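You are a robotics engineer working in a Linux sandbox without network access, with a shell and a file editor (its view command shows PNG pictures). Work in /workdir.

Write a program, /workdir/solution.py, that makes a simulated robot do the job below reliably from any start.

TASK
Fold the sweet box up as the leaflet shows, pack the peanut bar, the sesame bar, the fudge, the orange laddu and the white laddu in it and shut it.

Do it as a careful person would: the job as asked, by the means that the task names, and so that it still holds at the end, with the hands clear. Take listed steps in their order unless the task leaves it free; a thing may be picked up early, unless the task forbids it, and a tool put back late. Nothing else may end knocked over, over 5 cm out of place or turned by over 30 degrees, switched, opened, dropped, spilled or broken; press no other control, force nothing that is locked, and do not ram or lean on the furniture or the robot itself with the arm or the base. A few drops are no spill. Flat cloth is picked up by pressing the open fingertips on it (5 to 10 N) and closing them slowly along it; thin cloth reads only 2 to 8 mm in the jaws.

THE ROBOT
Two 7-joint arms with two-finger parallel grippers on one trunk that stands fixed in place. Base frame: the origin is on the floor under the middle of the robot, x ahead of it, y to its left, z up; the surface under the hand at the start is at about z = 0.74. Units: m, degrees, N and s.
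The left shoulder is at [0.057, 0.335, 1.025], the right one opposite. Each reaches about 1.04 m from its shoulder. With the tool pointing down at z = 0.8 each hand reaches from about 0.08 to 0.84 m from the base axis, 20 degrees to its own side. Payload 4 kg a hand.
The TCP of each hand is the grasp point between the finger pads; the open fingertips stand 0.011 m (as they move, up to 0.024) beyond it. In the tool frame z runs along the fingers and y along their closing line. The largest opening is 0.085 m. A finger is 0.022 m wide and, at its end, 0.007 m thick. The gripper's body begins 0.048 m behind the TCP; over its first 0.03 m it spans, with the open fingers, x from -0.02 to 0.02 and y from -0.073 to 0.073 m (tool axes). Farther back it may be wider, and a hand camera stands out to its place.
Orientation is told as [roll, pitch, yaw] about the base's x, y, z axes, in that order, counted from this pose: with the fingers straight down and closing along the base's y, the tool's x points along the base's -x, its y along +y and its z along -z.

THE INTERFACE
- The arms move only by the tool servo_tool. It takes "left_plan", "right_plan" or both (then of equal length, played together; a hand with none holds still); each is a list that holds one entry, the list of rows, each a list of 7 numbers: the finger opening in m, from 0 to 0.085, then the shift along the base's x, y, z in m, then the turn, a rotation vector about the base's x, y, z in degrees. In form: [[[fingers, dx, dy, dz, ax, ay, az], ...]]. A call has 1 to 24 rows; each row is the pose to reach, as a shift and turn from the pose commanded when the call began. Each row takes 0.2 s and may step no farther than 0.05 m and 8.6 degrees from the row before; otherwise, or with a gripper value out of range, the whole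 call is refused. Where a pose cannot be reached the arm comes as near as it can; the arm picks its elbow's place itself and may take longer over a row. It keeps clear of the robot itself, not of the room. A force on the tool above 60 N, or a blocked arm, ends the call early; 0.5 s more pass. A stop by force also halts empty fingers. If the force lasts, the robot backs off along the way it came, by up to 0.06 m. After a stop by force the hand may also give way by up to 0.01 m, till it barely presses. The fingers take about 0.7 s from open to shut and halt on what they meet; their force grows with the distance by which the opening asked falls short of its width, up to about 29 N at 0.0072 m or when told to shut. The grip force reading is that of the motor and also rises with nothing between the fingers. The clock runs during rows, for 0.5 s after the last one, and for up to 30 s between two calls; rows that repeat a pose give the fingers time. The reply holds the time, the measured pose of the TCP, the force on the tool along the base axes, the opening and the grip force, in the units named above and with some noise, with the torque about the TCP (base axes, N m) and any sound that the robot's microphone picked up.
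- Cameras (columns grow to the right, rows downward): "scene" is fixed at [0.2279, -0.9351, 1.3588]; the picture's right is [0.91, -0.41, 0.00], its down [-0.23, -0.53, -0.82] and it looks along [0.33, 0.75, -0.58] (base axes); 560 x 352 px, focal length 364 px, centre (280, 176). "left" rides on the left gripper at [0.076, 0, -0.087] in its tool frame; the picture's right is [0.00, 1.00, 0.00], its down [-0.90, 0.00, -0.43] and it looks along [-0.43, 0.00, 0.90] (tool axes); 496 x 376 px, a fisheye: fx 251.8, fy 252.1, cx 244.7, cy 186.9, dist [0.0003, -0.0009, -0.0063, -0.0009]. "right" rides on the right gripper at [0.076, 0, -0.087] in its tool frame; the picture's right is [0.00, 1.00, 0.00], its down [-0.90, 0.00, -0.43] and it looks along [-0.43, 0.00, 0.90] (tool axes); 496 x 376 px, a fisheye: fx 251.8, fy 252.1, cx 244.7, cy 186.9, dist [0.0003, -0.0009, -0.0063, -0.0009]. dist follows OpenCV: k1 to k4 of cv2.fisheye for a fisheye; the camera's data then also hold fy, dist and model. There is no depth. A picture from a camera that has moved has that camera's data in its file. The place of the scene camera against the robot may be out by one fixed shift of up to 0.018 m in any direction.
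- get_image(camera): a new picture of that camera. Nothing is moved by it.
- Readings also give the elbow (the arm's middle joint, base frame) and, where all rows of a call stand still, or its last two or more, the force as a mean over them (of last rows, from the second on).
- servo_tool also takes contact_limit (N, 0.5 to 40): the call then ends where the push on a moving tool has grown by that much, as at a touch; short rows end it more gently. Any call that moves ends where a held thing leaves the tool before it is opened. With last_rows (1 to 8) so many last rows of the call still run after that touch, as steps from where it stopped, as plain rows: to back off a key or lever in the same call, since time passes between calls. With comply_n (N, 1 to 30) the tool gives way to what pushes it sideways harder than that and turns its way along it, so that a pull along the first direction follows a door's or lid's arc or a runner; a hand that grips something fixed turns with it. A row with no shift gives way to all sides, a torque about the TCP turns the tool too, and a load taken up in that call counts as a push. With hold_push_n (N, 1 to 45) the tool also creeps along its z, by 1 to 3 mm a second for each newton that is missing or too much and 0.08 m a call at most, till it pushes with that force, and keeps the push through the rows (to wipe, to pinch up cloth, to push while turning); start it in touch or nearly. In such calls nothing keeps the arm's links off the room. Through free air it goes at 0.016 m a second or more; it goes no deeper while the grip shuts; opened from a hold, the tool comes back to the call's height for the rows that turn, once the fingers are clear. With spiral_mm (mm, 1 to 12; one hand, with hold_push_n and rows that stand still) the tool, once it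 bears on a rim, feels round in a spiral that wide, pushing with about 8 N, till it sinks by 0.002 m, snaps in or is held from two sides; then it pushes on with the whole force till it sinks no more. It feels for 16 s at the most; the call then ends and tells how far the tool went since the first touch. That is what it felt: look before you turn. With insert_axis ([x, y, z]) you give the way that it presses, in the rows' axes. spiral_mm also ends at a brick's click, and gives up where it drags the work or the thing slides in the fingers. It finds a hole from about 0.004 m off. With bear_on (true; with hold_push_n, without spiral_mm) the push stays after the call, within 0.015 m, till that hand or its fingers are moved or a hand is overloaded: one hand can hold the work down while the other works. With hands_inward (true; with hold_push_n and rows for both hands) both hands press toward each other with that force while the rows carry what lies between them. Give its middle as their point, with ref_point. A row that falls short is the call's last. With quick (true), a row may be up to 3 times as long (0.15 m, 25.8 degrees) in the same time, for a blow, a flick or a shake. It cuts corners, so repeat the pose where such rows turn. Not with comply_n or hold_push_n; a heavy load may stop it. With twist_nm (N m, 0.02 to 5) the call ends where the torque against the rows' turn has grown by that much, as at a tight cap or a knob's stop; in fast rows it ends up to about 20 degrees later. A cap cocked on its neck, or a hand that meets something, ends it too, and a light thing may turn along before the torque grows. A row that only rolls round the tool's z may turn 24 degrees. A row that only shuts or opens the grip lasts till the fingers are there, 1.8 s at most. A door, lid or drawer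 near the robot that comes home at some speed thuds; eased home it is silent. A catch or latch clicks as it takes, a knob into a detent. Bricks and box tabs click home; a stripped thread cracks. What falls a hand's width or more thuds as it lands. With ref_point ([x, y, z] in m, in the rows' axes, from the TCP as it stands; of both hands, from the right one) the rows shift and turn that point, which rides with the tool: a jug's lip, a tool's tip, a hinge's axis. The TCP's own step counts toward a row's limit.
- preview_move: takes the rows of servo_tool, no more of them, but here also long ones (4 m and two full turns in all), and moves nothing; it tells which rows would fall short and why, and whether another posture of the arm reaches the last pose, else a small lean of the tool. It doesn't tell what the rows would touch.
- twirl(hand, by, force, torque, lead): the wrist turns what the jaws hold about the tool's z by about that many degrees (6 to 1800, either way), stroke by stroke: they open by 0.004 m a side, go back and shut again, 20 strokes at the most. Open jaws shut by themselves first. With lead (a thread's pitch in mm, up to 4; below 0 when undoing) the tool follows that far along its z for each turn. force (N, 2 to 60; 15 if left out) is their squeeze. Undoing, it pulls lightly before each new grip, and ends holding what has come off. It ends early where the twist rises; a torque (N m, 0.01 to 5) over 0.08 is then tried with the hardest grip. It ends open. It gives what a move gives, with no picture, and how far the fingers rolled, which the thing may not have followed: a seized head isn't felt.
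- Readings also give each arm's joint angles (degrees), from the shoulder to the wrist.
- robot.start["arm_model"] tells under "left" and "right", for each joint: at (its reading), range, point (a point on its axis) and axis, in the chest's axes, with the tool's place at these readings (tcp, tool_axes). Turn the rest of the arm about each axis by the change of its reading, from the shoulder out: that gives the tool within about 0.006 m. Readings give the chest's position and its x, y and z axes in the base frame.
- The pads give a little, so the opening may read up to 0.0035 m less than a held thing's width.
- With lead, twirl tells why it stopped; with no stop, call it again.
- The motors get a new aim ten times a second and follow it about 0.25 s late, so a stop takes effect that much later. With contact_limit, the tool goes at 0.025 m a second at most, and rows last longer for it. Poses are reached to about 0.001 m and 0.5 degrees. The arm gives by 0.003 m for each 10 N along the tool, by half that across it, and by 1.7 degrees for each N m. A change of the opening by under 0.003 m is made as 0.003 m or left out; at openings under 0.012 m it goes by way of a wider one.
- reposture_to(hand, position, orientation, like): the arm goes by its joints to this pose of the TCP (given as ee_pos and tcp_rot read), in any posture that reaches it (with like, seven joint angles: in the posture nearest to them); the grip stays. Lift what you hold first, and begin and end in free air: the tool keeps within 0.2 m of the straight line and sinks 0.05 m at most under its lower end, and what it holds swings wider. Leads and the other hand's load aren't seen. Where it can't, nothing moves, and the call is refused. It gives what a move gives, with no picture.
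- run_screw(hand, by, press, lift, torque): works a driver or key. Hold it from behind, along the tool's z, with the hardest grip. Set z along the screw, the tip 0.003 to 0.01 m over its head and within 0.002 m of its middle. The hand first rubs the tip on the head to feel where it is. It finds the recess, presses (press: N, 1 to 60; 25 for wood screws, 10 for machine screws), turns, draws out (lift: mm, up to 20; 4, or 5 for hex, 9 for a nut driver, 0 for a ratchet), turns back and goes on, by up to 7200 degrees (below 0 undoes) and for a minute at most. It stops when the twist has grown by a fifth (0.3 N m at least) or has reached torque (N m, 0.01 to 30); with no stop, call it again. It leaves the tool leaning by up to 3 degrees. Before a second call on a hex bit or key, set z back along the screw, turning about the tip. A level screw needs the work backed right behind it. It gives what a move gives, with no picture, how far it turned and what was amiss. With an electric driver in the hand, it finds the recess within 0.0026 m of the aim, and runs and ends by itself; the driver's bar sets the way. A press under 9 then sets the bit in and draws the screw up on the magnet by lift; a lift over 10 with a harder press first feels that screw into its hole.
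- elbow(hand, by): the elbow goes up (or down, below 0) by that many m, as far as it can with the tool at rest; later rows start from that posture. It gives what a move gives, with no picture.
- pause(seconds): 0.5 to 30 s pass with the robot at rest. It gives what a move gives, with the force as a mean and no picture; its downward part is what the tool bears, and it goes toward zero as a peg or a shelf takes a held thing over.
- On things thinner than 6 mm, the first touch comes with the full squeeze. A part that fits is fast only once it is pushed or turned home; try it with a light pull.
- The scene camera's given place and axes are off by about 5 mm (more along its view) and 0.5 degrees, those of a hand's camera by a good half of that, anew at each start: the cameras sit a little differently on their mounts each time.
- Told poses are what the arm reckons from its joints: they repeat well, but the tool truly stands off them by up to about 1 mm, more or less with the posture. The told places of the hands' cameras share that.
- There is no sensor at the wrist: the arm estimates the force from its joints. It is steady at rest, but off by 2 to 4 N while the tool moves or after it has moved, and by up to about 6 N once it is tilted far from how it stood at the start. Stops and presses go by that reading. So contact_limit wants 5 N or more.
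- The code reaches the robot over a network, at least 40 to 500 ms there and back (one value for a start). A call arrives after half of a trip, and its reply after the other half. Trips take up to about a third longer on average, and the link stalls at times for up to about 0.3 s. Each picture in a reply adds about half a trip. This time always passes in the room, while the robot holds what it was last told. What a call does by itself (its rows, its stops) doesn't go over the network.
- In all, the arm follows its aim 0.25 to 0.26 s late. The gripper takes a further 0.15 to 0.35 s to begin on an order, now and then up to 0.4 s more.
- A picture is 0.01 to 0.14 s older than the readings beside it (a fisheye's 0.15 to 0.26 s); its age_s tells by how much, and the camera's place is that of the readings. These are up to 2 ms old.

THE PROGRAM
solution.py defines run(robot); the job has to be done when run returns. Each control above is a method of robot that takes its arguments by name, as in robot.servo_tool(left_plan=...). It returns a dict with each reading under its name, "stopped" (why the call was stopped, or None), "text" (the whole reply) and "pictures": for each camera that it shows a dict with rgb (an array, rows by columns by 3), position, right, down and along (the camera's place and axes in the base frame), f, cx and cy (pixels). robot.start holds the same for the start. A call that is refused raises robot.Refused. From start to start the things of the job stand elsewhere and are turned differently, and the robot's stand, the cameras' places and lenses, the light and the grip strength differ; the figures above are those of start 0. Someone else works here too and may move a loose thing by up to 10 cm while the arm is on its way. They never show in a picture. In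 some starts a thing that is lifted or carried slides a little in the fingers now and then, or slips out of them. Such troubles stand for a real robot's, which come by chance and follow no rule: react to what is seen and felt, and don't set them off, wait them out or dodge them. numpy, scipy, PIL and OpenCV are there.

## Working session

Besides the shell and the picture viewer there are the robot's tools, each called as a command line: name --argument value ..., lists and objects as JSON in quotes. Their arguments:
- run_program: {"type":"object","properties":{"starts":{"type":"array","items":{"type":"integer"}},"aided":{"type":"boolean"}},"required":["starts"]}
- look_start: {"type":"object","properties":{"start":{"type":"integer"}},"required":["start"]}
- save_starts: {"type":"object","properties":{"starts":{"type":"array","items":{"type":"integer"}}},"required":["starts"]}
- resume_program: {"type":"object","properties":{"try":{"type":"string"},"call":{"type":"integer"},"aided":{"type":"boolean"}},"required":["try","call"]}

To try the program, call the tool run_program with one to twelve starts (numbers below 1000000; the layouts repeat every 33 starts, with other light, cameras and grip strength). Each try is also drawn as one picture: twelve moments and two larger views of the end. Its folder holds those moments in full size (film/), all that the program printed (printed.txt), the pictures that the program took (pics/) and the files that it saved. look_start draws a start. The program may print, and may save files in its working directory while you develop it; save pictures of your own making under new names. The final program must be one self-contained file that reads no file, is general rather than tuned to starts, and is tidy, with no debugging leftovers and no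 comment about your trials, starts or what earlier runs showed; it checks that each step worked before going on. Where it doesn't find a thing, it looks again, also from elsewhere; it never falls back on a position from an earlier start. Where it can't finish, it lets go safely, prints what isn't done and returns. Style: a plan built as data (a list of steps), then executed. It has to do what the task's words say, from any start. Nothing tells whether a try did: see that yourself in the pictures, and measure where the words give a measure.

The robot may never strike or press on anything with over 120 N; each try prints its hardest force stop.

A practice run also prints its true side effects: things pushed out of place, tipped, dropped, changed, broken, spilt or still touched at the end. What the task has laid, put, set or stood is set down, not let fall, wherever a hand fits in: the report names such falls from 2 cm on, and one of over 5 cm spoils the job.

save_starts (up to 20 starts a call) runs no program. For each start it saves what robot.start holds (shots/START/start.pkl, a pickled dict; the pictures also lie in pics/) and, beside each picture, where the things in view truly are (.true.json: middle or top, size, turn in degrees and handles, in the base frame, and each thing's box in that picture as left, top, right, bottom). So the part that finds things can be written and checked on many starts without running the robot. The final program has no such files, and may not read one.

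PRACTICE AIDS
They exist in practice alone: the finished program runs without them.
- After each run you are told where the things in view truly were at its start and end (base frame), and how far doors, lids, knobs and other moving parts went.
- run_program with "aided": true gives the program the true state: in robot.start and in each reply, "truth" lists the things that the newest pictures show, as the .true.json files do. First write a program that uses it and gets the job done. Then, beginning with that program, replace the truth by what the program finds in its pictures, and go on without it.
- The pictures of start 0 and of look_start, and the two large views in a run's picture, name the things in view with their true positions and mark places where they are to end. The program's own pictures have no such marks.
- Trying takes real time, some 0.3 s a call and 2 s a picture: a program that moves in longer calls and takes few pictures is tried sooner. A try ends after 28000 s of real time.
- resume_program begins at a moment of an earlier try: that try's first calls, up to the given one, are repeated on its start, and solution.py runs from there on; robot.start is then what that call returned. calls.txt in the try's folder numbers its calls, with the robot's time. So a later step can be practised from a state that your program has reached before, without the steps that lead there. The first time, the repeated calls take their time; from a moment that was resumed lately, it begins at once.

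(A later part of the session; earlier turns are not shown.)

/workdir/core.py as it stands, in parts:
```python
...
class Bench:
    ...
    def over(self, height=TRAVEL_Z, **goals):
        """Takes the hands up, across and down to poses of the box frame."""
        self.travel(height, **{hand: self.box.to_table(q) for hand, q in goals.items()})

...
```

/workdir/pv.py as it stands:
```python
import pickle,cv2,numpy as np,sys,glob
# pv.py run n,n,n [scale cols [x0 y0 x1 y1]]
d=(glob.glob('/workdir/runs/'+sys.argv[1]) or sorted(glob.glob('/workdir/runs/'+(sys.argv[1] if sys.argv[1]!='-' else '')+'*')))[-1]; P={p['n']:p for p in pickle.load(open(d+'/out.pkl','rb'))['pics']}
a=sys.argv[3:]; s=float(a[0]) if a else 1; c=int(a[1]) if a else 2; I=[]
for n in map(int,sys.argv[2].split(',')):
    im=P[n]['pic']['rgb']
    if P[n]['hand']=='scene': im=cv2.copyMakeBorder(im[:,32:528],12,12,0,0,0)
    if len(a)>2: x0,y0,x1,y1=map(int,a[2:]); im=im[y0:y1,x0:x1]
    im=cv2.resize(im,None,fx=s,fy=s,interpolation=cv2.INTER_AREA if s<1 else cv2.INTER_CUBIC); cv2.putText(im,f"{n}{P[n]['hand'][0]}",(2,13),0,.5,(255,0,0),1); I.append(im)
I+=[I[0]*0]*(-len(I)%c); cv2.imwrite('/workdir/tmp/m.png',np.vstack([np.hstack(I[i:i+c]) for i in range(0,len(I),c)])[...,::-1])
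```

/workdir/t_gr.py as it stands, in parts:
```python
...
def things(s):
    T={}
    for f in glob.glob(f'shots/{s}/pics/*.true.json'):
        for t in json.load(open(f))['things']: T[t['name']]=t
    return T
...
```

```bash
cd /workdir && cat > trays.py <<'E'
import sys,glob,cv2,numpy as np
run=sys.argv[1]; over=dict(a.split('=') for a in sys.argv[2:])
for name,k in (('tray',-8),('end',-2)):
    ims=[]
    for d in sorted(glob.glob(f'runs/{run}_start*')):
        s=d.split('start')[1]; p=sorted(glob.glob(d+'/pics/*.png'))
        f=p[k] if not (name=='tray' and s in over) else f'{d}/pics/{over[s]}_left.png'
        im=cv2.resize(cv2.imread(f),None,fx=.8,fy=.8,interpolation=cv2.INTER_AREA)
        cv2.putText(im,s,(5,22),0,.7,(255,255,255),2); ims.append(im)
    while len(ims)%4: ims.append(ims[0]*0)
    cv2.imwrite(f'tmp/{name}.png',np.vstack([np.hstack(ims[i:i+4]) for i in range(0,len(ims),4)]))
E
ls runs/075_start119/pics | grep png | tail -22 | tr '\n' ' '; n=$(ls runs/075_start119/pics | grep png | tail -15 | head -1 | cut -d_ -f1); echo; echo $n; python3 trays.py 075 119=$n
```

```text
374_left.png 376_left.png 382_left.png 385_left.png 386_right.png 388_left.png 390_left.png 397_left.png 400_left.png 401_right.png 407_left.png 411_left.png 416_left.png 419_left.png 423_left.png 424_right.png 427_left.png 428_right.png 433_left.png 439_left.png 444_left.png 445_right.png 
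397
```

View /workdir/tmp/tray.png

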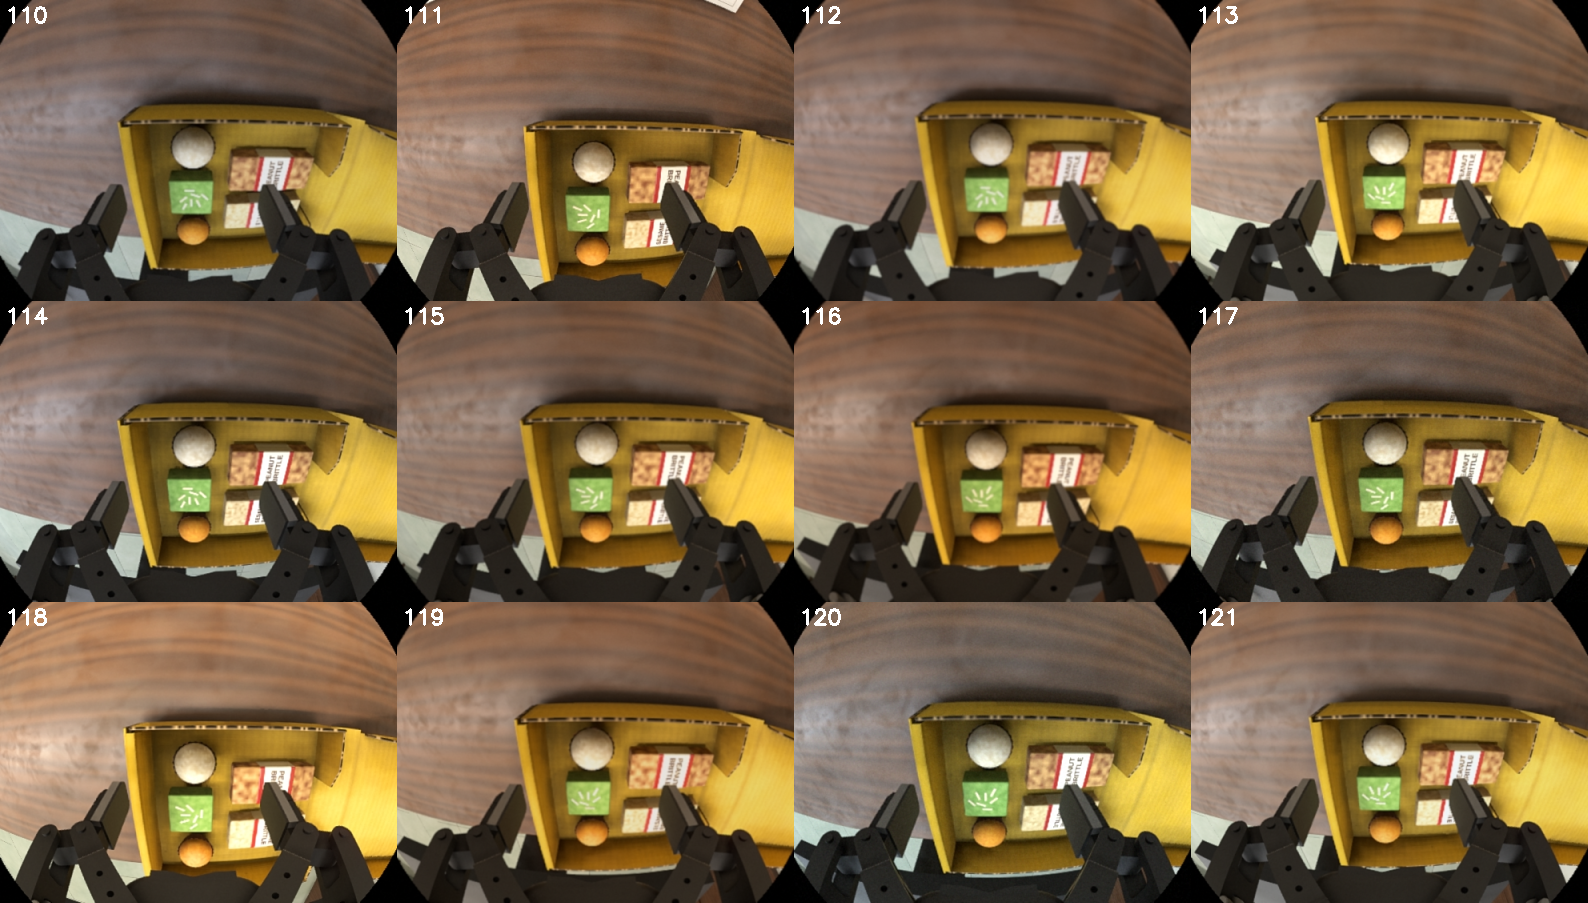

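View /workdir/tmp/end.png

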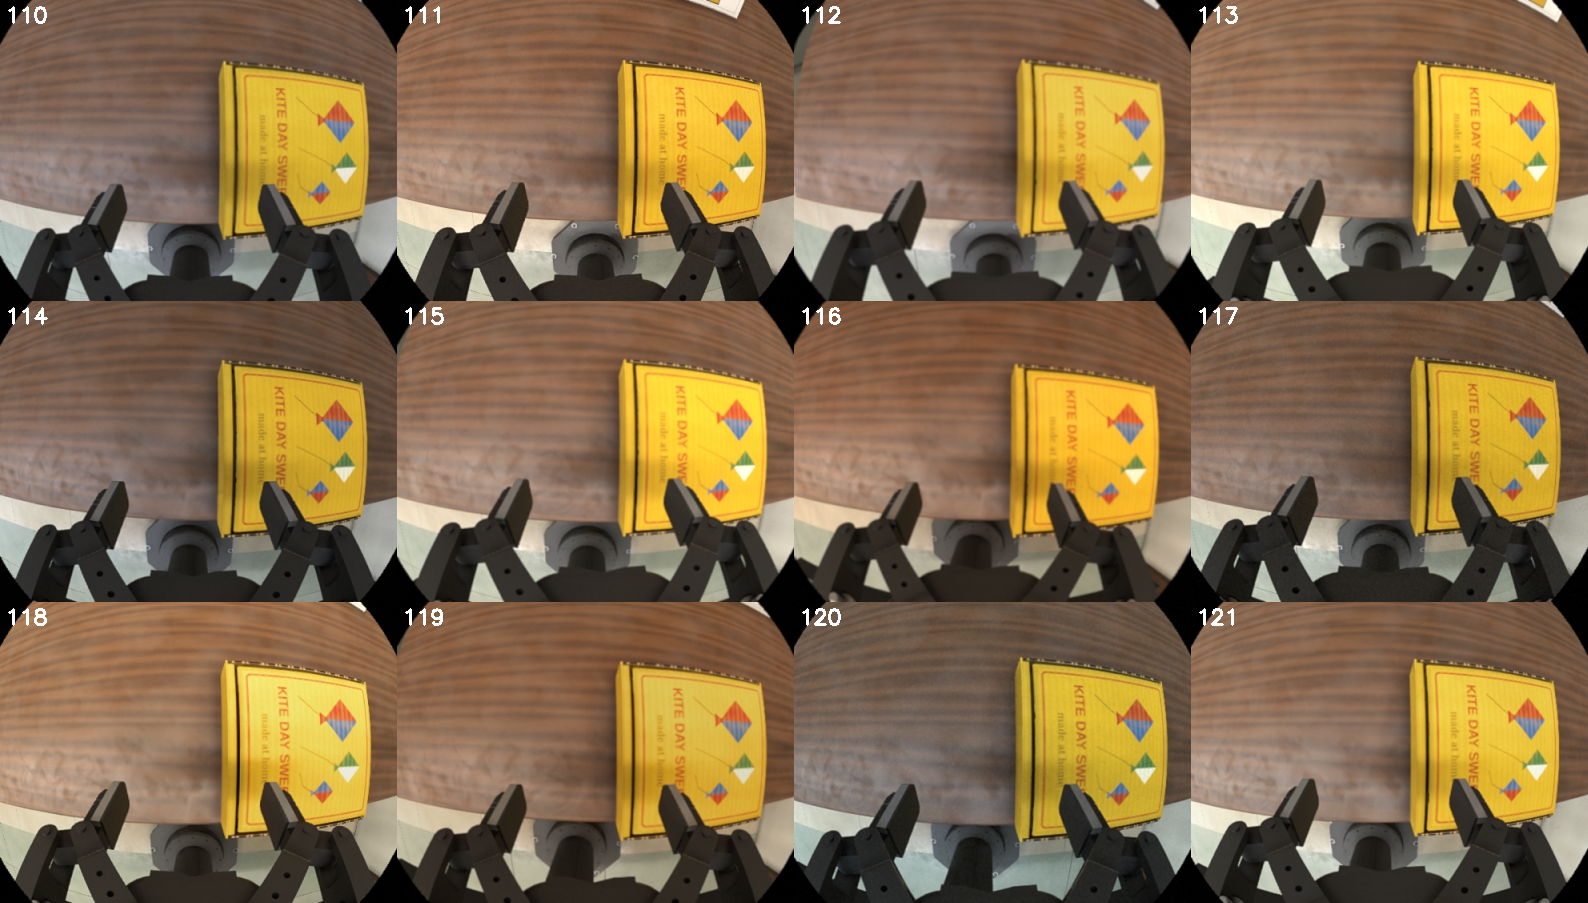

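```bash
cd /workdir && cp solution.py tmp/solution_075.py && rm -rf tmp/src_075 && cp -r src tmp/src_075 && python3 pv.py 075_start119 400,407,411,416,419,423,427,433 0.8 4 && python3 - <<'E'
import cv2,glob,json
best=None
for f in glob.glob('shots/*/pics/*scene.true.json'):
    j=json.load(open(f)); things=j if isinstance(j,list) else j.get('things',j)
    for t in (things if isinstance(things,list) else things.values()):
        if 'leaflet' in str(t.get('name')):
            b=[v for k,v in t.items() if 'box' in k][0]; a=(b[2]-b[0])*(b[3]-b[1])
            if b[0]>2 and b[1]>2 and b[2]<557 and (best is None or a>best[0]): best=(a,f,b)
print(best); a,f,b=best; b=[int(v) for v in b]
im=cv2.imread(f.replace('.true.json','.png'))[b[1]:b[3],b[0]:b[2]]
cv2.imwrite('tmp/leaf.png',cv2.resize(im,None,fx=4,fy=4,interpolation=cv2.INTER_CUBIC))
E
```

```text
Traceback (most recent call last):
  File "/workdir/pv.py", line 3, in <module>
    d=(glob.glob('/workdir/runs/'+sys.argv[1]) or sorted(glob.glob('/workdir/runs/'+(sys.argv[1] if sys.argv[1]!='-' else '')+'*')))[-1]; P={p['n']:p for p in pickle.load(open(d+'/out.pkl','rb'))['pics']}
                                                                                                                                                                           ~~~~^^^^^^^^^^^^^^^^^^^
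FileNotFoundError: [Errno 2] No such file or directory: '/workdir/runs/075_start119/out.pkl'
```

View /workdir/tmp/m.png

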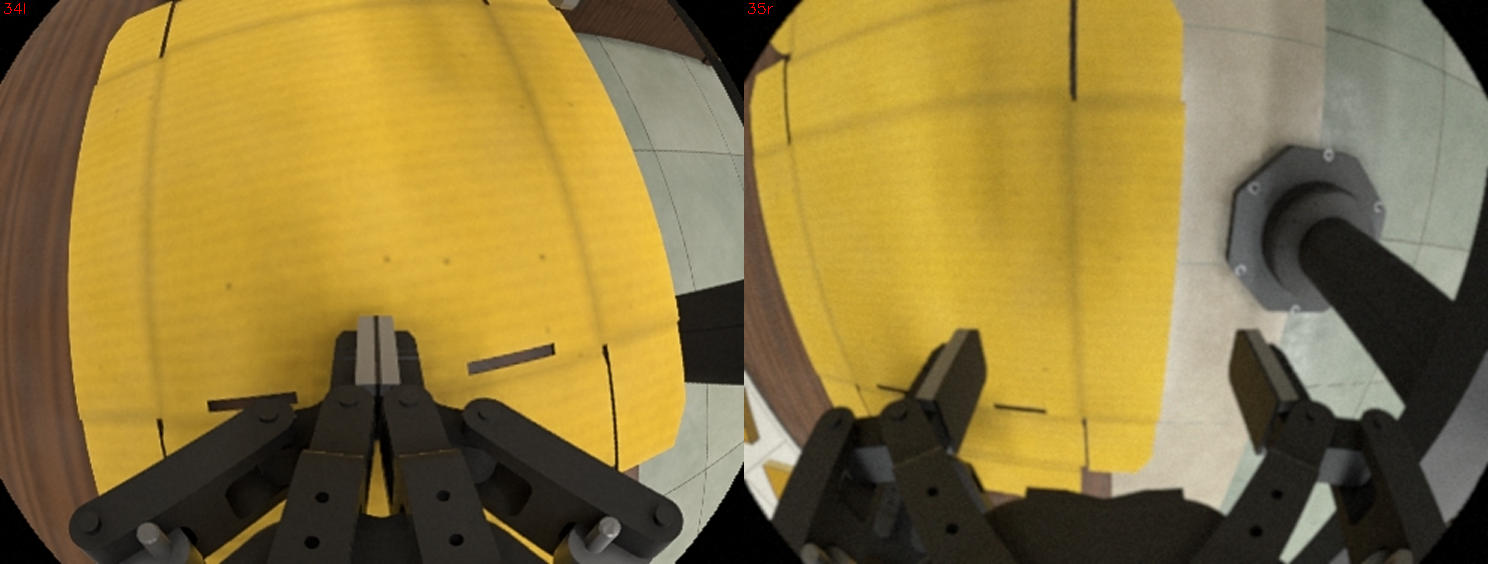

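View /workdir/tmp/leaf.png

```text
The path /workdir/tmp/leaf.png does not exist. Please provide a valid path.
```

```bash
cd /workdir && cat src/d_paths.py src/e_job.py
```

```text
# ---------------------------------------------- hand poses, in the box frame

# A hand that presses the box to the table while the other one folds.
Hold = namedtuple("Hold", "hand pose force")
LEFT_ON_FLOOR = Hold("left", pose(0, 72, 9, 80, (6, 34)), 22)
LEFT_IN_TRAY = Hold("left", pose(0, 45, 9, 90, (0, 35)), 22)
RIGHT_ON_FLOOR = Hold("right", pose(0, -60, 6, -45, (11, -11)), 24)
LEFT_ON_LID = Hold("left", pose(10, -180, 9, 120, (-18, 32)), 24)

# How the outer finger's tip waits, gets under a rim, bends the panel and leaves: (inward of the rim, height, lean).
# A short panel is bent against the inner finger, which presses the card behind the crease down.
# A long one rides up on the shut fingers as on a ramp, so that it doesn't buckle at its other creases.
Stroke = namedtuple("Stroke", "opening wait enter bend leave")
SHORT = Stroke(OPEN, [(-14, 80, 8)], [(-10, 3, 12), (-10, 3, 12), (6, 3, 12)],
               [(16, 3, 12), (16, 3, 12), (17, 1, -1), (20, 13, -8)],
               [(4, 10, 4), (-12, 12, 10), (-12, 70, 4)])
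LONG = Stroke(0, [(-20, 85, 50)], [(-18, 14, 50), (-18, 14, 50), (18, 14, 50)],
              [(18, 14, 50)] * 3 + [(31, 32, 50), (43, 47, 50), (59, 57, 50), (77, 62, 50), (87, 63, 50)],
              [(40, 45, 50), (-10, 50, 50), (-10, 95, 40)])

# The other hand pinches a wall and tips the box by it, so that the rim comes off the table.
# It tilts or lifts the wall, or (lift below 0) lowers it beyond the table's edge, like a seesaw.
Prop = namedtuple("Prop", "wall pose tilt lift stroke")

# A panel's rim, `length` from its crease, where a hand takes it `offset` along the crease.
# One without a prop hangs over the table's edge, and the wrist sways aside to keep off the trunk.
Edge = namedtuple("Edge", "hand length offset yaw hold prop sway", defaults=[None, 0])
EDGES = {
    "near side": Edge("right", 51.2, -14, -270, LEFT_ON_FLOOR, sway=28),
    "far side": Edge("right", 51.2, -16, -270, LEFT_ON_FLOOR,
                     Prop("near side", pose(-SIDE_X, -32, 30, 90, (0, 32)), 10, -9, SHORT)),
    "front wall": Edge("left", 105.9, 72, 90, RIGHT_ON_FLOOR,
                       Prop("far side", pose(SIDE_X, 10, 25, -270, (0, -20)), -6, 40, LONG)),
    "near wing": Edge("right", 41.2, -270, -270, LEFT_ON_LID, sway=-30),
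    "far wing": Edge("right", 41.2, -258, -270, LEFT_ON_LID,
                     Prop("near wing", pose(-86.8, -258, 20, 90, (0, 35)), 10, -9, SHORT)),
    "flap": Edge("right", 42.0, -54, -180, LEFT_ON_LID,
                 Prop("near wing", pose(-86.8, -205, 16, 90, (0, 40)), 0, 21, SHORT)),
}


def rest_angle(fold):
    """Where a crease springs back to."""
    return 0.54 * (fold - 9.5)


def on_wall(prop, angle, opening):
    """The fingers are on both faces of a wall that is folded to this angle."""
    _, hinge, out, _ = PANELS[prop.wall]
    turn, pivot = rotation(np.array([out[1], -out[0], 0]) * (angle - 90)), np.array([*hinge, CARD / 2])
    yaw, lean = attitude(turn @ tool_axes(prop.pose) @ TOOL_DOWN, prop.pose[3])
    return pose(*(pivot + turn @ (prop.pose[:3] - pivot)), yaw, lean, opening)


def pad_at(name, tip, lean, opening=OPEN, sway=0):
    """The outer finger's pad ends at `tip`: so far out from the crease, and so high."""
    panel, edge = PANELS[name], EDGES[name]
    out, z = tip - opening / 2 * heading(-lean)
    spot = panel.hinge + out * panel.out + edge.offset * np.abs(panel.out[::-1])
    turn = rotation((*turned(lean * panel.out, 90), 0)) @ rotation((-sway, 0, 0)) @ rotation((0, 0, edge.yaw))
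    return pose(*spot, z, *attitude(turn, edge.yaw), opening)


def pad_behind(name, angle):
    """The pad pushes against the rim and the outer face of a panel."""
    edge = EDGES[name]
    rim = edge.length * heading(angle) + CARD / 2 * (heading(angle - 90) + (0, 1))
    if edge.prop:
        lean, push = np.interp(angle, (60, 90), (11, 0)), np.interp(angle, (0, 15, 45, 90), (10, 15, 14, 3))
        depth = min(np.interp(angle, (30, 60, 90, 100), (14, 24, 22, 9)), rim[1] - 1.5 if angle < 90 else 99)
    else:
        lean, push = np.interp(angle, (35, 90), (26, 0)), np.interp(angle, (0, 20, 90), (3, 8, 3))
        depth = np.interp(angle, (0, 90, 100), (26, 22, 9))
    tip = rim - depth * heading(max(angle, 90 - lean)) - (push * (angle <= 90), 0)
    return pad_at(name, tip, lean, np.interp(angle, (40, 90), (OPEN, 36)), edge.sway * lean / 26)


def behind_ear(name, angle, yaw, lean):
    """The shut fingers stand against the outer face of an ear of an upright side."""
    sx, sy = PANELS[PANELS[name].parent].out[0], PANELS[name].out[1]
    axes = tool_axes(pose(0, 0, 0, yaw, lean))
    normal = np.array([sx * cos(angle), sy * sin(angle), 0])
    half = np.abs(normal @ axes[:, :2]) @ (FINGER_HALF_WIDTH, FINGER_THICKNESS) + CARD / 2
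    touch = np.array([sx * (SIDE_X + 0.5 - 40 * sin(angle)), sy * (EAR_Y + 40 * cos(angle)), 36])
    return pose(*(touch + half * normal + 10 * axes[:, 2]), yaw, lean)


def astride_front(y, z, opening, lean=0):
    return pose(18, y, z, 180, (0, lean), opening)


def rolling(front, roll):
    """The inner fingertip pushes the inner wall over, until that lies level.

    The hand leans along the push, because a fingertip that is pushed from behind curls in.
    """
    slope = front + roll
    crease = (WALL_Y, CARD / 2) + WALL_HEIGHT * heading(front) + 6.7 * heading(front + roll / 2)
    touch = crease + np.interp(roll, (60, 90), (38, 32.5)) * heading(slope) + CARD / 2 * heading(slope - 90)
    lean, opening = np.interp(slope, (160, 180), (35, 25)), np.interp(slope, (50, 80), (0, 62))
    finger = opening / 2 + (FINGER_THICKNESS if slope + lean < 180 else 0)
    return astride_front(*(touch + finger * heading(-lean)), opening, lean)


def backing_front(y, z, lean):
    """The outer fingertip backs the front wall, and the inner one is at (y, z)."""
    opening = (WALL_Y + 2 - y) / cos(lean)
    return astride_front(*((y, z) + opening / 2 * heading(-lean)), opening, lean)


def along_lid(back, lid, distance):
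    """(y, z) of the point of the lid at this distance from its crease."""
    return np.array([-WALL_Y, CARD / 2]) + WALL_HEIGHT * heading(180 - back) + distance * heading(180 - back - lid)


def on_flap(back, flap, depth, opening):
    """The fingers reach so deep over the flap's rim."""
    tip = along_lid(back, 0, LID_LENGTH) + (FLAP_LENGTH - depth) * heading(180 - back - flap)
    return pose(0, *tip, -180, (0, back + flap - 90), opening)


def behind_lid(back, lid, distance, lean, opening=0, gap=0):
    """The upper finger's tip touches the lid's outer face."""
    touch = along_lid(back, lid, distance) + (CARD / 2 + gap) * heading(270 - back - lid)
    finger = opening / 2 + (FINGER_THICKNESS if back + lid + lean < 180 else 0)
    return pose(0, *(touch - finger * heading(lean)), -180, (0, -lean), opening)


def astride_lid(gape):
    """One finger backs the back wall, the other keeps the lid down to this gape."""
    lean = gape + np.degrees(np.arcsin((17.4 * cos(gape) - 1.5 * sin(gape) - 1.5) / OPEN))
    return pose(0, *((-WALL_Y - CARD / 2, 35) + OPEN / 2 * heading(lean)), -180, (0, -lean), OPEN)


def before_flap(y, z, lean=0):
    return pose(0, y, z, 90, (0, lean), 30)


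def eye_over(x, y, z, yaw, tilt=25):
    """The open hand has its camera at this point; at a tilt of 25 it looks straight down."""
    q = pose(0, 0, 0, yaw, tilt * heading(yaw), OPEN)
    return shifted(q, *((x, y, z) - tcp_of(q) - tool_axes(q) @ (76, 0, -87)))


def looking_at(hand, x, y, z):
    """The open hand looks at a spot of the table from this height, as straight down as its shoulder allows."""
    yaw = 180 * np.sign(SHOULDER[hand][1])
    poses = [eye_over(x + z * sin(slant) / cos(slant), y, z, yaw, 25 - slant) for slant in sweep(0, 30, 2)]
    return next((q for q in poses if shoulder_bend(hand, q) > 12), poses[-1])


def hand_points(q):
    """Points on the fingers, their links and the camera."""
    half = q[6] / 2
    profile = [(11, half + out, back) for out in (0, 7) for back in (0, 12, 24, 37)]
    profile += [(14, half + 16, 41), (14, half + 25, 45), (14, 45 + 0.66 * half, 50), (38, 45, 85)]
    points = [(x * across, side * y, -back) for x, y, back in profile for across in (-1, 0, 1) for side in (-1, 1)]
    points += [(92, y, -92) for y in (-45, -22, 0, 22, 45)]
    return np.array(points) @ tool_axes(q).T + q[:3]


def room_around(q, obstacles):
    """How near the hand passes by the obstacles' top points as it comes straight down to this pose."""
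    apart = hand_points(q)[:, None] - obstacles[np.linalg.norm(obstacles[:, :2] - q[:2], axis=1) < 160]
    return np.min(np.linalg.norm(apart[..., :2], axis=2)[apart[..., 2] < 2], initial=99)


# ----------------------------------------------------------------- the job

TRAVEL_Z = 90
LID_RESTS = [{"back wall": 47.0, "lid": 15.0}, {"back wall": 87.0, "lid": 87.0}]
MAP_XS, MAP_YS = np.arange(250.0, 950.0, 4), np.arange(-650.0, 520.0, 4)


class Bench:
    """The hands and eyes at the table: moving, looking and holding the box down."""

    def __init__(self, robot):
        self.robot = robot
        self.arms = Arms(robot)
        self.box = Box()
        self.gain = {}
        self.errors = {hand: np.zeros(8) for hand in HANDS}
        self.holding = None
        self.table_edge = None
        self.work_place = None
        self.locked = False

    def move(self, step=42, **paths):
        """Moves the hands through poses of the table frame."""
        stopped = self.arms.move(paths, step)
        require(not stopped, f"a move was stopped: {stopped}")

    def go(self, step=42, **paths):
        """Moves the hands through poses of the box frame."""
        self.move(step, **{hand: [self.box.to_table(q) for q in path] for hand, path in paths.items()})

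    def feel_along(self, hand, path, limit):
        """Moves a hand slowly through poses of the box frame. Returns whether it met no such force."""
        return not self.arms.move({hand: [self.box.to_table(q) for q in path]}, 10, contact_limit=limit)

    def travel(self, height=TRAVEL_Z, **goals):
        """Takes the hands up, across and down to poses of the table frame, round each other if need be."""
        if self.holding and self.holding.hand in goals:
            self.holding = None
        aim = self.arms.aim
        enough = min(25, gap_between(**aim), gap_between(**{**aim, **goals})) - 3
        routes = []
        for aside in (0, 60, 120, 200):
            paths = {}
            for hand, goal in goals.items():
                up, down = (at_height(q, max(q[2], height)) for q in (aim[hand], goal))
                detour = [shifted(q, y=aside * np.sign(SHOULDER[hand][1])) for q in (up, down) if aside]
                paths[hand] = [up, *detour, down, goal, goal]
            routes.append((min(gap_between(**{**aim, **row}) for row in self.arms.rows(paths, 20)), paths))
            if routes[-1][0] >= enough:
                break
        self.move(**max(routes, key=lambda route: route[0])[1])
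        for hand in goals:
            self.arms.settle(hand)

    def over(self, height=TRAVEL_Z, **goals):
        """Takes the hands up, across and down to poses of the box frame."""
        self.travel(height, **{hand: self.box.to_table(q) for hand, q in goals.items()})

    def eased(self, hand, q, bend):
        """A pose of the box frame, with only so much of its lean as leaves the wrist bent so far."""
        poses = [pose(*q[:4], q[4:6] * share, q[6]) for share in sweep(1, 0, 0.04)]
        return next((q for q in poses if wrist_bend(hand, self.box.to_table(q)) > bend), poses[-1])

    def tip(self, hand):
        return self.box.from_table(self.arms.measured(hand))

    def picture(self, hand):
        return self.robot.get_image(camera=hand)["pictures"][hand]

    def view(self, hand):
        return View(hand, self.picture(hand), self.gain[hand], self.errors[hand])

    def look(self, *hands, unknown=None):
        """Measures the box anew; `unknown` gives the ranges of the creases that may have changed."""
        box = self.box.seen_in([self.view(hand) for hand in hands], unknown or {})
        unmoved = np.all(np.abs(box.place - self.box.place) < (6, 6, 3))
        require(box.match > (0.28 if unmoved else 0.42), "the box isn't where it was")
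        self.box = box

    def is_shutting(self):
        return bool(self.box.angle["back wall"] > 35)

    def look_around(self):
        """Looks for the box where it was and all over the table. Returns whether it is found."""
        views = [self.view(hand) for hand in HANDS]
        unknown = {name: (0, 96) for name, angle in self.box.angle.items()
                   if angle and "ear" not in name.split() and not (self.locked and name in HELD_BY_TABS)}
        guesses = [Box(self.box.place, {**self.box.angle, **lid}) for lid in [{}] + LID_RESTS * self.is_shutting()]
        starts = guesses + [guess.sought_in(views, 60) for guess in guesses]
        box = max((start.seen_in(views, unknown) for start in starts), key=lambda box: box.match)
        if box.match > 0.5:
            self.box = box
        return self.box is box

    def find_box(self):
        """Looks for the box from above, and from other places if it isn't seen."""
        x, y = min(self.box.place[0], 600), self.box.place[1]
        more = 130 * self.is_shutting()
        for height, aside in ((290, 0), (290, 70), (370, -70)):
            self.travel(TRAVEL_Z + 1.5 * more,
                        left=looking_at("left", x - 40, max(y + 130, -100) + aside, height + more),
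                        right=looking_at("right", x - 40, min(y - 170, -200) + aside, height + more))
            if self.look_around():
                return
        raise Trouble("the box isn't to be seen")

    def hold(self, hold, **others):
        """Presses the box down with one hand; the other one goes to its pose meanwhile."""
        hand = hold.hand
        if self.holding is hold:
            self.over(**others)
        else:
            touch = self.eased(hand, hold.pose, 16)
            self.over(**{hand: shifted(touch, z=9)}, **others)
            self.go(8, **{hand: [shifted(touch, z=-hold.force / 1.5)]})
        for _ in range(2):
            excess = self.arms.force(hand) - (0, 0, hold.force)
            if np.linalg.norm(excess) < 3.5:
                break
            aim, tip = self.arms.aim[hand], self.arms.measured(hand)
            give = aim[:3] + np.clip(excess / 1.6, -12, 12) - tip[:3]
            give *= min(1, MOST_GIVE / np.linalg.norm(give))
            self.move(5, **{hand: [np.r_[tip[:3] + give, aim[3:]]]})
        require(self.arms.force(hand)[2] > 12 and self.tip(hand)[2] < hold.pose[2] + 5, "the box isn't held down")
        self.holding = hold

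    def let_go(self):
        """Opens the fingers, widely where card springs up between them, and draws both hands up and away."""
        self.holding = None
        paths = {}
        for hand in HANDS:
            q = self.arms.measured(hand)
            q[6] = min(q[6] + (16 if self.locked or q[6] < 2 else 60), OPEN)
            away = shifted(q, *(-80 * tool_axes(q)[:, 2]))
            paths[hand] = [q] * 4 + [away if q[2] < 260 and shoulder_bend(hand, away) > 8 else q]
        self.arms.move(paths, 15)


class Folder(Bench):
    """The steps that fold and shut the box."""

    def prise(self, name):
        """Starts the fold of a flat panel: one hand tips the box up and backs it, the other takes the rim."""
        edge, out = EDGES[name], PANELS[name].out
        hand, helper, stroke = edge.hand, edge.hold.hand, edge.prop.stroke
        prop = edge.prop._replace(pose=self.eased(helper, edge.prop.pose, 22 + 2 * edge.prop.tilt))

        def pads(spots):
            return [pad_at(name, (edge.length - inward, z), lean, stroke.opening) for inward, z, lean in spots]

        def pinch(share, push=0, opening=0):
            q = on_wall(prop, self.box.angle[prop.wall] - share * prop.tilt, opening)
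            return shifted(q, *(push * out), share * prop.lift)

        loose = pinch(0, opening=40)
        self.over(**{hand: pads(stroke.wait)[0], helper: shifted(loose, z=60)})
        self.look(*HANDS)
        self.go(25, **{helper: [loose] * 2 + [pinch(0)] * 3})
        require(1 < self.tip(helper)[6] < 12, f"the {prop.wall} isn't between the fingers")
        if prop.lift < 0:
            self.box.place = np.array([self.table_edge + 52, self.box.place[1], 0])
        self.go(18, **{helper: [pinch(0), pinch(1)], hand: pads(stroke.wait)})
        self.go(20, **{hand: pads(stroke.enter)})
        self.box.angle[name] = 20.0
        self.go(16, **{hand: pads(stroke.bend), helper: [pinch(1, 9), pinch(1, 9), pinch(0, 9)]})
        self.go(16, **{hand: pads(stroke.leave), helper: [pinch(0)]})
        self.box.place = np.array([self.work_place[0], self.box.place[1], 0])
        release = [pinch(0)] * 2 + [loose] * 4 + [shifted(loose, z=60)] * 2
        self.go(18, **{hand: pads(stroke.leave[-1:]), helper: release})
        self.look(*HANDS, unknown={name: (0, 60)})

    def fold_up(self, name, fold):
        """Turns a panel up to this angle with the other hand holding the box, and lets it spring back."""
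        edge, out = EDGES[name], PANELS[name].out
        if edge.prop and edge.length * sin(self.box.angle[name]) < 8:
            self.prise(name)
        hand, above = edge.hand, pad_at(name, (edge.length + 12, 70), 4)
        self.hold(edge.hold, **{hand: above})
        self.look(*HANDS)
        if edge.length * sin(self.box.angle[name]) < 6:
            rim = self.box.to_table(pad_at(name, (edge.length, 0), 0, 0))
            require(rim[0] < self.table_edge - 17, f"the finger doesn't get under the {name}")
        path = [pad_behind(name, a) for a in sweep(min(self.box.angle[name] - 3, 70), 90, 15)]
        self.go(25, **{hand: [shifted(path[0], *(26 * out), z) for z in (50, 0)]})
        self.go(edge.length / 2, **{hand: [path[0]] + path})
        if fold > 90:
            self.box.angle[name] = 85.0
            self.look(*HANDS, unknown={name: (-21, 96)})
            require(self.box.angle[name] > 45, f"the {name} slipped off the finger")
            self.go(edge.length / 5, **{hand: [pad_behind(name, a) for a in sweep(90, fold, 11)]})
        goal, onward, extra = pad_behind(name, fold), np.r_[-out * sin(fold), cos(fold)], 0
        for _ in range(3 if fold > 150 else 0):
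            short = (goal - self.tip(hand))[:3] @ onward
            if short < 2 or extra >= MOST_GIVE:
                break
            extra = min(extra + 2 * short, MOST_GIVE)
            self.go(6, **{hand: [shifted(goal, *(extra * onward))]})
        back = [pad_behind(name, a) for a in sweep(fold, rest_angle(fold) - 15, 20)]
        self.go(16, **{hand: back + [shifted(back[-1], *(12 * out), 10)]})
        self.go(**{hand: [shifted(back[-1], *(12 * out), 55)] * 2})
        self.box.angle[name] = rest_angle(fold)

    def raise_panel(self, name, fold, least):
        """Folds a panel so far over that it stays up at `least` degrees."""
        for extra in (0, 6):
            self.fold_up(name, fold + extra)
            self.look(*HANDS, unknown={name: (0, 105), **{ear: (-66, 30) for ear in family(name)[1:]}})
            if self.box.angle[name] >= least:
                return
        raise Trouble(f"the {name} doesn't stay up")

    def turn_ear(self, name, hold, yaw, lean, fold, least):
        """Sweeps an ear inward, so far that it stays at `least` degrees."""
        hand = "left" if hold.hand == "right" else "right"
        path = [behind_ear(name, a, yaw, lean) for a in sweep(-60, fold, 15)]
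        self.hold(hold, **{hand: at_height(path[0], TRAVEL_Z)})
        self.look(*HANDS)
        self.go(25, **{hand: [at_height(path[0], 70), path[0]]})
        self.go(14, **{hand: path[1:]})
        back = [behind_ear(name, a, yaw, lean) for a in sweep(fold, rest_angle(fold) - 20, 25)]
        self.go(25, **{hand: back[1:] + [at_height(back[-1], TRAVEL_Z)] * 2})
        self.box.angle[name] = rest_angle(fold)
        self.look(*HANDS, unknown={name: (-66, 105)})
        require(self.box.angle[name] >= least, f"the {name} doesn't stay in")

    def raise_front(self):
        self.prise("front wall")
        require(self.box.angle["front wall"] > 25, "the front wall stays flat")

    def roll_over(self):
        """Stands the front wall up and rolls the inner wall over the ears, which get time to slip out of its way."""
        half_rolled = self.box.angle["wall top"] + self.box.angle["inner wall"] > 45
        if half_rolled:
            path = [shifted(backing_front(54, 71, 42), y=short) for short in (50, 35, -5)]
        else:
            path = [rolling(a, 0) for a in sweep(max(self.box.angle["front wall"] - 14, 18), 90, 10)]
        self.hold(RIGHT_ON_FLOOR, left=shifted(path[0], y=25, z=50))
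        self.look(*HANDS)
        self.go(20, left=[shifted(path[0], y=12)] + path)
        if not half_rolled:
            self.go(7, left=[rolling(90, a) for a in sweep(0, 90, 15)] + [rolling(90, 90)] * 3)
        self.box.angle.update({"front wall": 48.0, "wall top": 35.0, "inner wall": 55.0})
        self.go(4, left=[backing_front(56, 42, 22)] + [backing_front(56, 23, 15)] * 5
                + [backing_front(64, 15, 5)] * 3 + [backing_front(75, 16, 0)] * 2)

    def roll_in(self):
        """Rolls the inner wall over, squeezes it to its slots and presses it down until both tabs have clicked."""
        if self.box.angle["front wall"] < 75:
            self.arms.clicks = 0
            self.roll_over()
        else:
            self.hold(RIGHT_ON_FLOOR, left=astride_front(88, 70, 44))
            self.look(*HANDS)
            self.go(12, left=[astride_front(88, 12, 44)])
        self.go(3, left=[astride_front(*squeeze) for squeeze in ((85, 11, 26), (88, 12, 18), (91, 13, 10))])
        for z in (14, 17, 20):
            self.go(3, left=[astride_front(93.5, z, 0)] * 6)
            if self.tip("left")[6] < 10.2:
                break
        require(7.5 < self.tip("left")[6] < 11, "the inner wall didn't reach its slots")
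        on_top = pose(-62, 90.5, 56, 0, (-12, -7))
        self.over(75, right=shifted(on_top, z=14))
        for deeper, opening in ((7, 0), (13, 7), (19, 7), (7, 0), (21, 8), (21, 13), (21, 0)):
            if self.arms.clicks < 2:
                self.go(5, left=[astride_front(93.5, 8, opening)], right=[shifted(on_top, z=-deeper)] * 5)
        self.over(right=pose(-30, -60, 110, -45, (7, -10)))
        self.go(25, left=[astride_front(93.5, 14, 32)] * 4 + [astride_front(93.5, TRAVEL_Z, 32)])
        self.box.angle.update(HELD_BY_TABS)
        self.look(*HANDS, unknown={"front wall": (30, 93)})
        require(self.arms.clicks and self.box.angle["front wall"] > 75, "the tabs don't hold")
        self.locked = True

    def seat_tabs(self):
        """Presses the front wall's top level, which drives the tabs all the way in."""
        touch = pose(0, 90, 55, -90, (0, -14))
        self.over(left=eye_over(-40, 260, 200, 160, 15), right=shifted(touch, z=30))
        self.look(*HANDS)
        self.go(5, right=[shifted(touch, z=-20)] * 5)
        self.go(15, right=[shifted(touch, z=50)])
        self.look(*HANDS, unknown={"front wall": (30, 93)})
        require(self.box.angle["front wall"] > 75, "the tabs don't hold")

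    def raise_back(self):
        """Takes the flap and swings the back wall upright, so that it stays off the table."""
        self.hold(LEFT_IN_TRAY, right=on_flap(0, 55, -60, 45))
        self.look(*HANDS, unknown={"back wall": (0, 45), "flap": (15, 90)})
        back, flap = max(self.box.angle["back wall"], 0), self.box.angle["flap"] + 6
        self.go(25, right=[on_flap(back, flap, depth, 40) for depth in (-30, 17)] + [on_flap(back, flap, 18, 0)] * 3)
        require(1.5 < self.tip("right")[6] < 6, "the flap isn't between the fingers")
        self.go(25, right=[on_flap(a, np.interp(a, (0, 90), (flap, 42)), 18, 0) for a in sweep(back, 96, 6)])
        self.go(25, right=[on_flap(a, 45, 18, 0) for a in sweep(90, 42, 6)])
        self.go(right=[on_flap(42, 45, 18, 45)] * 4 + [on_flap(42, 45, -30, 45)] * 2)
        self.box.angle["back wall"] = 24.0
        self.look(*HANDS, unknown={"back wall": (0, 60), "lid": (-12, 30), "flap": (15, 90)})
        require(self.lid_slope() > 15, "the back wall has sunk back to the table")

    def lid_slope(self):
        """How steeply the open lid's end stands over the back wall's foot."""
        y, z = along_lid(self.box.angle["back wall"], self.box.angle["lid"], LID_LENGTH)
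        return np.degrees(np.arctan2(z, -WALL_Y - y))

    def gape(self):
        return 180 - self.box.angle["back wall"] - self.box.angle["lid"]

    def swing_lid(self):
        """Swings the open lid over, until the right hand holds it astride with the back wall."""
        slope = self.lid_slope()
        under = behind_lid(slope, 0, 165, 60, gap=16)
        self.go(right=[shifted(under, y=-70, z=20), under])
        self.box.angle.update({"back wall": 90.0, "lid": 43.0})
        rising = [behind_lid(a, 0, np.interp(a, (40, 90), (165, 140)), np.interp(a, (40, 90), (60, 55)),
                             gap=np.interp(a, (slope, slope + 20), (10, 0))) for a in sweep(slope, 90, 6)]
        self.go(25, right=rising + [behind_lid(90, a, 140, 55) for a in (8, 16, 24, 30)])
        self.go(12, right=[behind_lid(90, 30 + 10 * k, 140 - 55 * k, 55, min(1, 1.5 * k) * OPEN)
                           for k in sweep(0.1, 1, 0.1)] + [astride_lid(45)] * 2)
        self.look("left")
        require(self.feel_along("right", [astride_lid(gape) for gape in sweep(45, 24, 5)], 18),
                "a wing has caught on the tray")

    def tuck_flap(self):
        """Bends the flap in with the left fingers as a fence while the lid comes down. Returns whether it is inside."""
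        self.go(10, right=[astride_lid(24)])
        self.go(left=[pose(0, 160, 70, 90, (0, 40), 40), before_flap(160, 105), before_flap(135, 105)])
        self.box.angle.update({"back wall": 90.0, "lid": 65.0})
        self.look("left", unknown={"lid": (45, 90), "flap": (15, 90)})
        self.go(8, left=[before_flap(116, 103), before_flap(103, 88), before_flap(91, 74, 5)])
        self.go(6, left=[before_flap(84, 58.5, 12)], right=[astride_lid(19)])
        self.go(6, right=[astride_lid(gape) for gape in (15, 12, 9)])
        self.go(10, left=[before_flap(115, 59, 12), before_flap(125, 105), before_flap(125, 105)])
        self.box.angle.update({"lid": 82.0, "flap": 95.0})
        self.look("left", unknown={"lid": (60, 93), "flap": (15, 99)})
        return self.box.angle["flap"] > 75 and self.gape() < 13

    def shut_lid(self):
        """Brings the lid over against the left hand as a stop, tucks the flap in and presses it home."""
        stop = self.eased("left", pose(0, 107, 38, 90, (0, 45), 60), 13)
        self.over(200, left=shifted(stop, y=40, z=120), right=pose(0, -420, 200, -180, (0, -25)))
        self.go(left=[shifted(stop, y=25, z=40)])
        self.look(*HANDS)
        self.go(left=[shifted(stop, y=10), stop])
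        if self.gape() > 45:
            self.swing_lid()
        else:
            self.go(25, right=[shifted(astride_lid(45), y=-50, z=45), astride_lid(45)])
        require(any(self.tuck_flap() for _ in range(3)), "the flap isn't inside")
        self.go(left=[before_flap(73, 100, 6)], right=[astride_lid(7)])
        require(self.feel_along("left", [before_flap(73, 52, 6)], 14), "the lid doesn't go down")
        self.go(20, left=[before_flap(73, 100, 6)], right=[shifted(astride_lid(7), y=-30, z=45)])
        self.over(left=eye_over(0, 130, 250, 180), right=eye_over(30, -190, 250, -180, 12))
        self.box.angle.update({"lid": 90.0, "flap": 90.0})
        self.look(*HANDS, unknown={"lid": (45, 93)})
        require(self.gape() < 4, "the lid has come up again")
```

```bash
cd /workdir && python3 - <<'E'
import cv2,glob,json,numpy as np
ims=[]
for n in (400,407,411,416,419,423,427,433):
    im=cv2.resize(cv2.imread(f'runs/075_start119/pics/{n}_left.png'),None,fx=.8,fy=.8,interpolation=cv2.INTER_AREA)
    cv2.putText(im,str(n),(5,22),0,.7,(255,255,255),2); ims.append(im)
cv2.imwrite('tmp/m.png',np.vstack([np.hstack(ims[:4]),np.hstack(ims[4:])]))
best=None
for f in glob.glob('shots/*/pics/*scene.true.json'):
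    j=json.load(open(f)); things=j if isinstance(j,list) else j.get('things',j)
    for t in (things if isinstance(things,list) else things.values()):
        if 'leaflet' in str(t):
            b=[v for k,v in t.items() if 'box' in k][0]; a=(b[2]-b[0])*(b[3]-b[1])
            if b[0]>2 and b[1]>2 and b[2]<557 and (best is None or a>best[0]): best=(a,f,b)
print(best); a,f,b=best; b=[int(v) for v in b]
im=cv2.imread(f.replace('.true.json','.png'))[b[1]:b[3],b[0]:b[2]]
cv2.imwrite('tmp/leaf.png',cv2.resize(im,None,fx=4,fy=4,interpolation=cv2.INTER_CUBIC))
E
tail -45 runs/075_start119/calls.txt | cut -c1-150
```

```text
None
354 591.1 s servo_tool
355 592.9 s servo_tool
356 593.0 s get_image
357 593.2 s get_image
358 594.7 s servo_tool
359 596.8 s servo_tool
360 600.6 s servo_tool
361 604.3 s servo_tool
362 604.4 s get_image
363 606.5 s servo_tool
364 607.4 s servo_tool
365 609.6 s servo_tool
366 609.7 s get_image
367 612.3 s servo_tool
368 613.6 s servo_tool
369 615.0 s servo_tool
370 617.6 s servo_tool
371 617.7 s get_image
372 619.2 s servo_tool
373 622.2 s servo_tool
374 622.4 s get_image
375 625.9 s servo_tool
376 630.6 s servo_tool
377 630.7 s get_image
378 630.9 s get_image
379 647.4 s servo_tool
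380 648.4 s servo_tool
381 648.6 s get_image
382 648.8 s get_image
383 650.3 s servo_tool
384 654.2 s servo_tool
385 655.5 s servo_tool
386 657.9 s servo_tool
387 658.0 s get_image
388 662.2 s servo_tool
389 663.5 s servo_tool
390 664.7 s servo_tool
391 667.4 s servo_tool
392 667.5 s get_image
393 669.5 s servo_tool
394 672.0 s servo_tool
395 673.2 s servo_tool
396 677.3 s servo_tool
397 677.4 s get_image
398 677.7 s get_imageTraceback (most recent call last):
  File "<stdin>", line 14, in <module>
TypeError: cannot unpack non-iterable NoneType object
```

View /workdir/tmp/m.png

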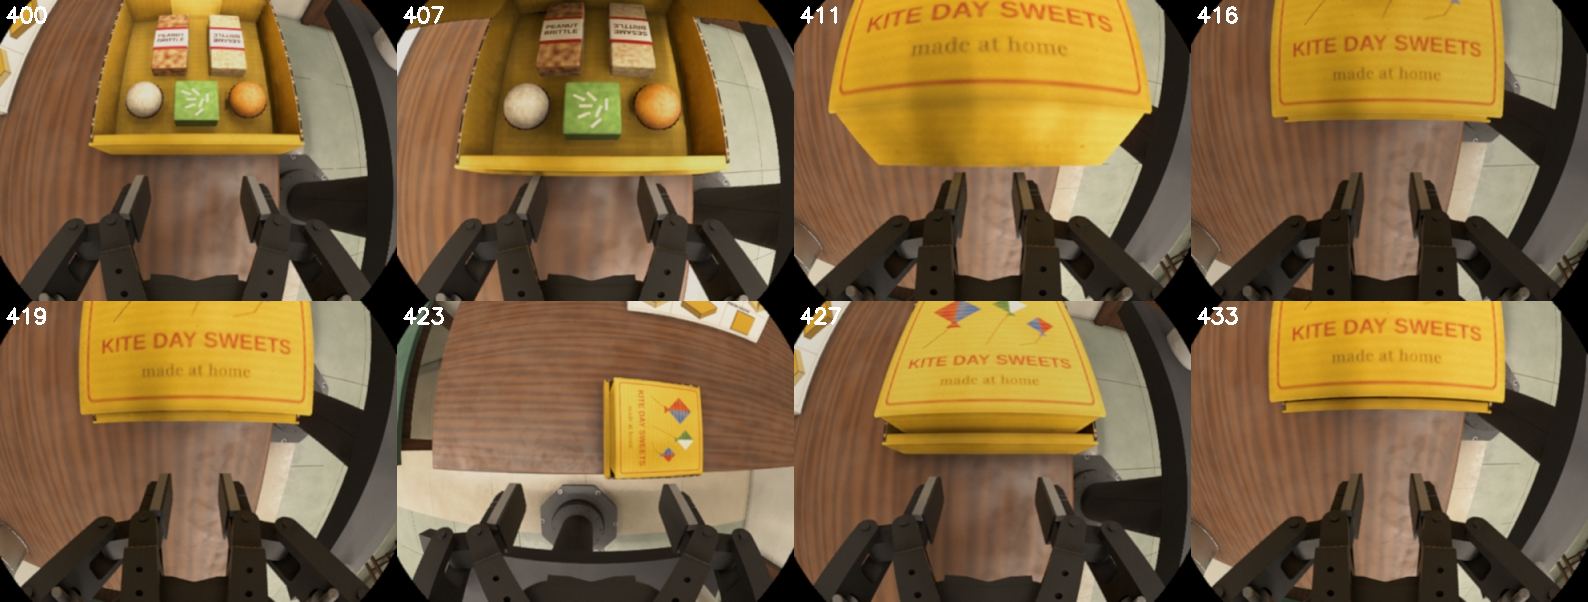

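View /workdir/tmp/leaf.png

```text
The path /workdir/tmp/leaf.png does not exist. Please provide a valid path.
```

```bash
cd /workdir && ls tmp pics | head -80 | tr '\n' ' '; ls runs | head -8; ls runs/001*/pics runs/002*/pics | tr '\n' ' '; python3 - <<'E'
import cv2
im=cv2.imread('runs/075_start119/film/00_0s.png'); print(im.shape)
h,w=im.shape[:2]
cv2.imwrite('tmp/leaf.png',cv2.resize(im[:int(h*.62),int(w*.5):int(w*.95)],None,fx=4,fy=4,interpolation=cv2.INTER_CUBIC))
E
```

```text
pics:  tmp: a.png a.py an.py end.png fw.py g.py h.py m.png m2.png s0_left.png s0_right.png s0_scene.png solution_075.py src_075 tray.png 003_start0
004_start0
005_start0
006_start0
007_start0
008_start0
009_start0
010_start0
(400, 640, 3)ls: cannot access 'runs/001*/pics': No such file or directory
ls: cannot access 'runs/002*/pics': No such file or directory
```

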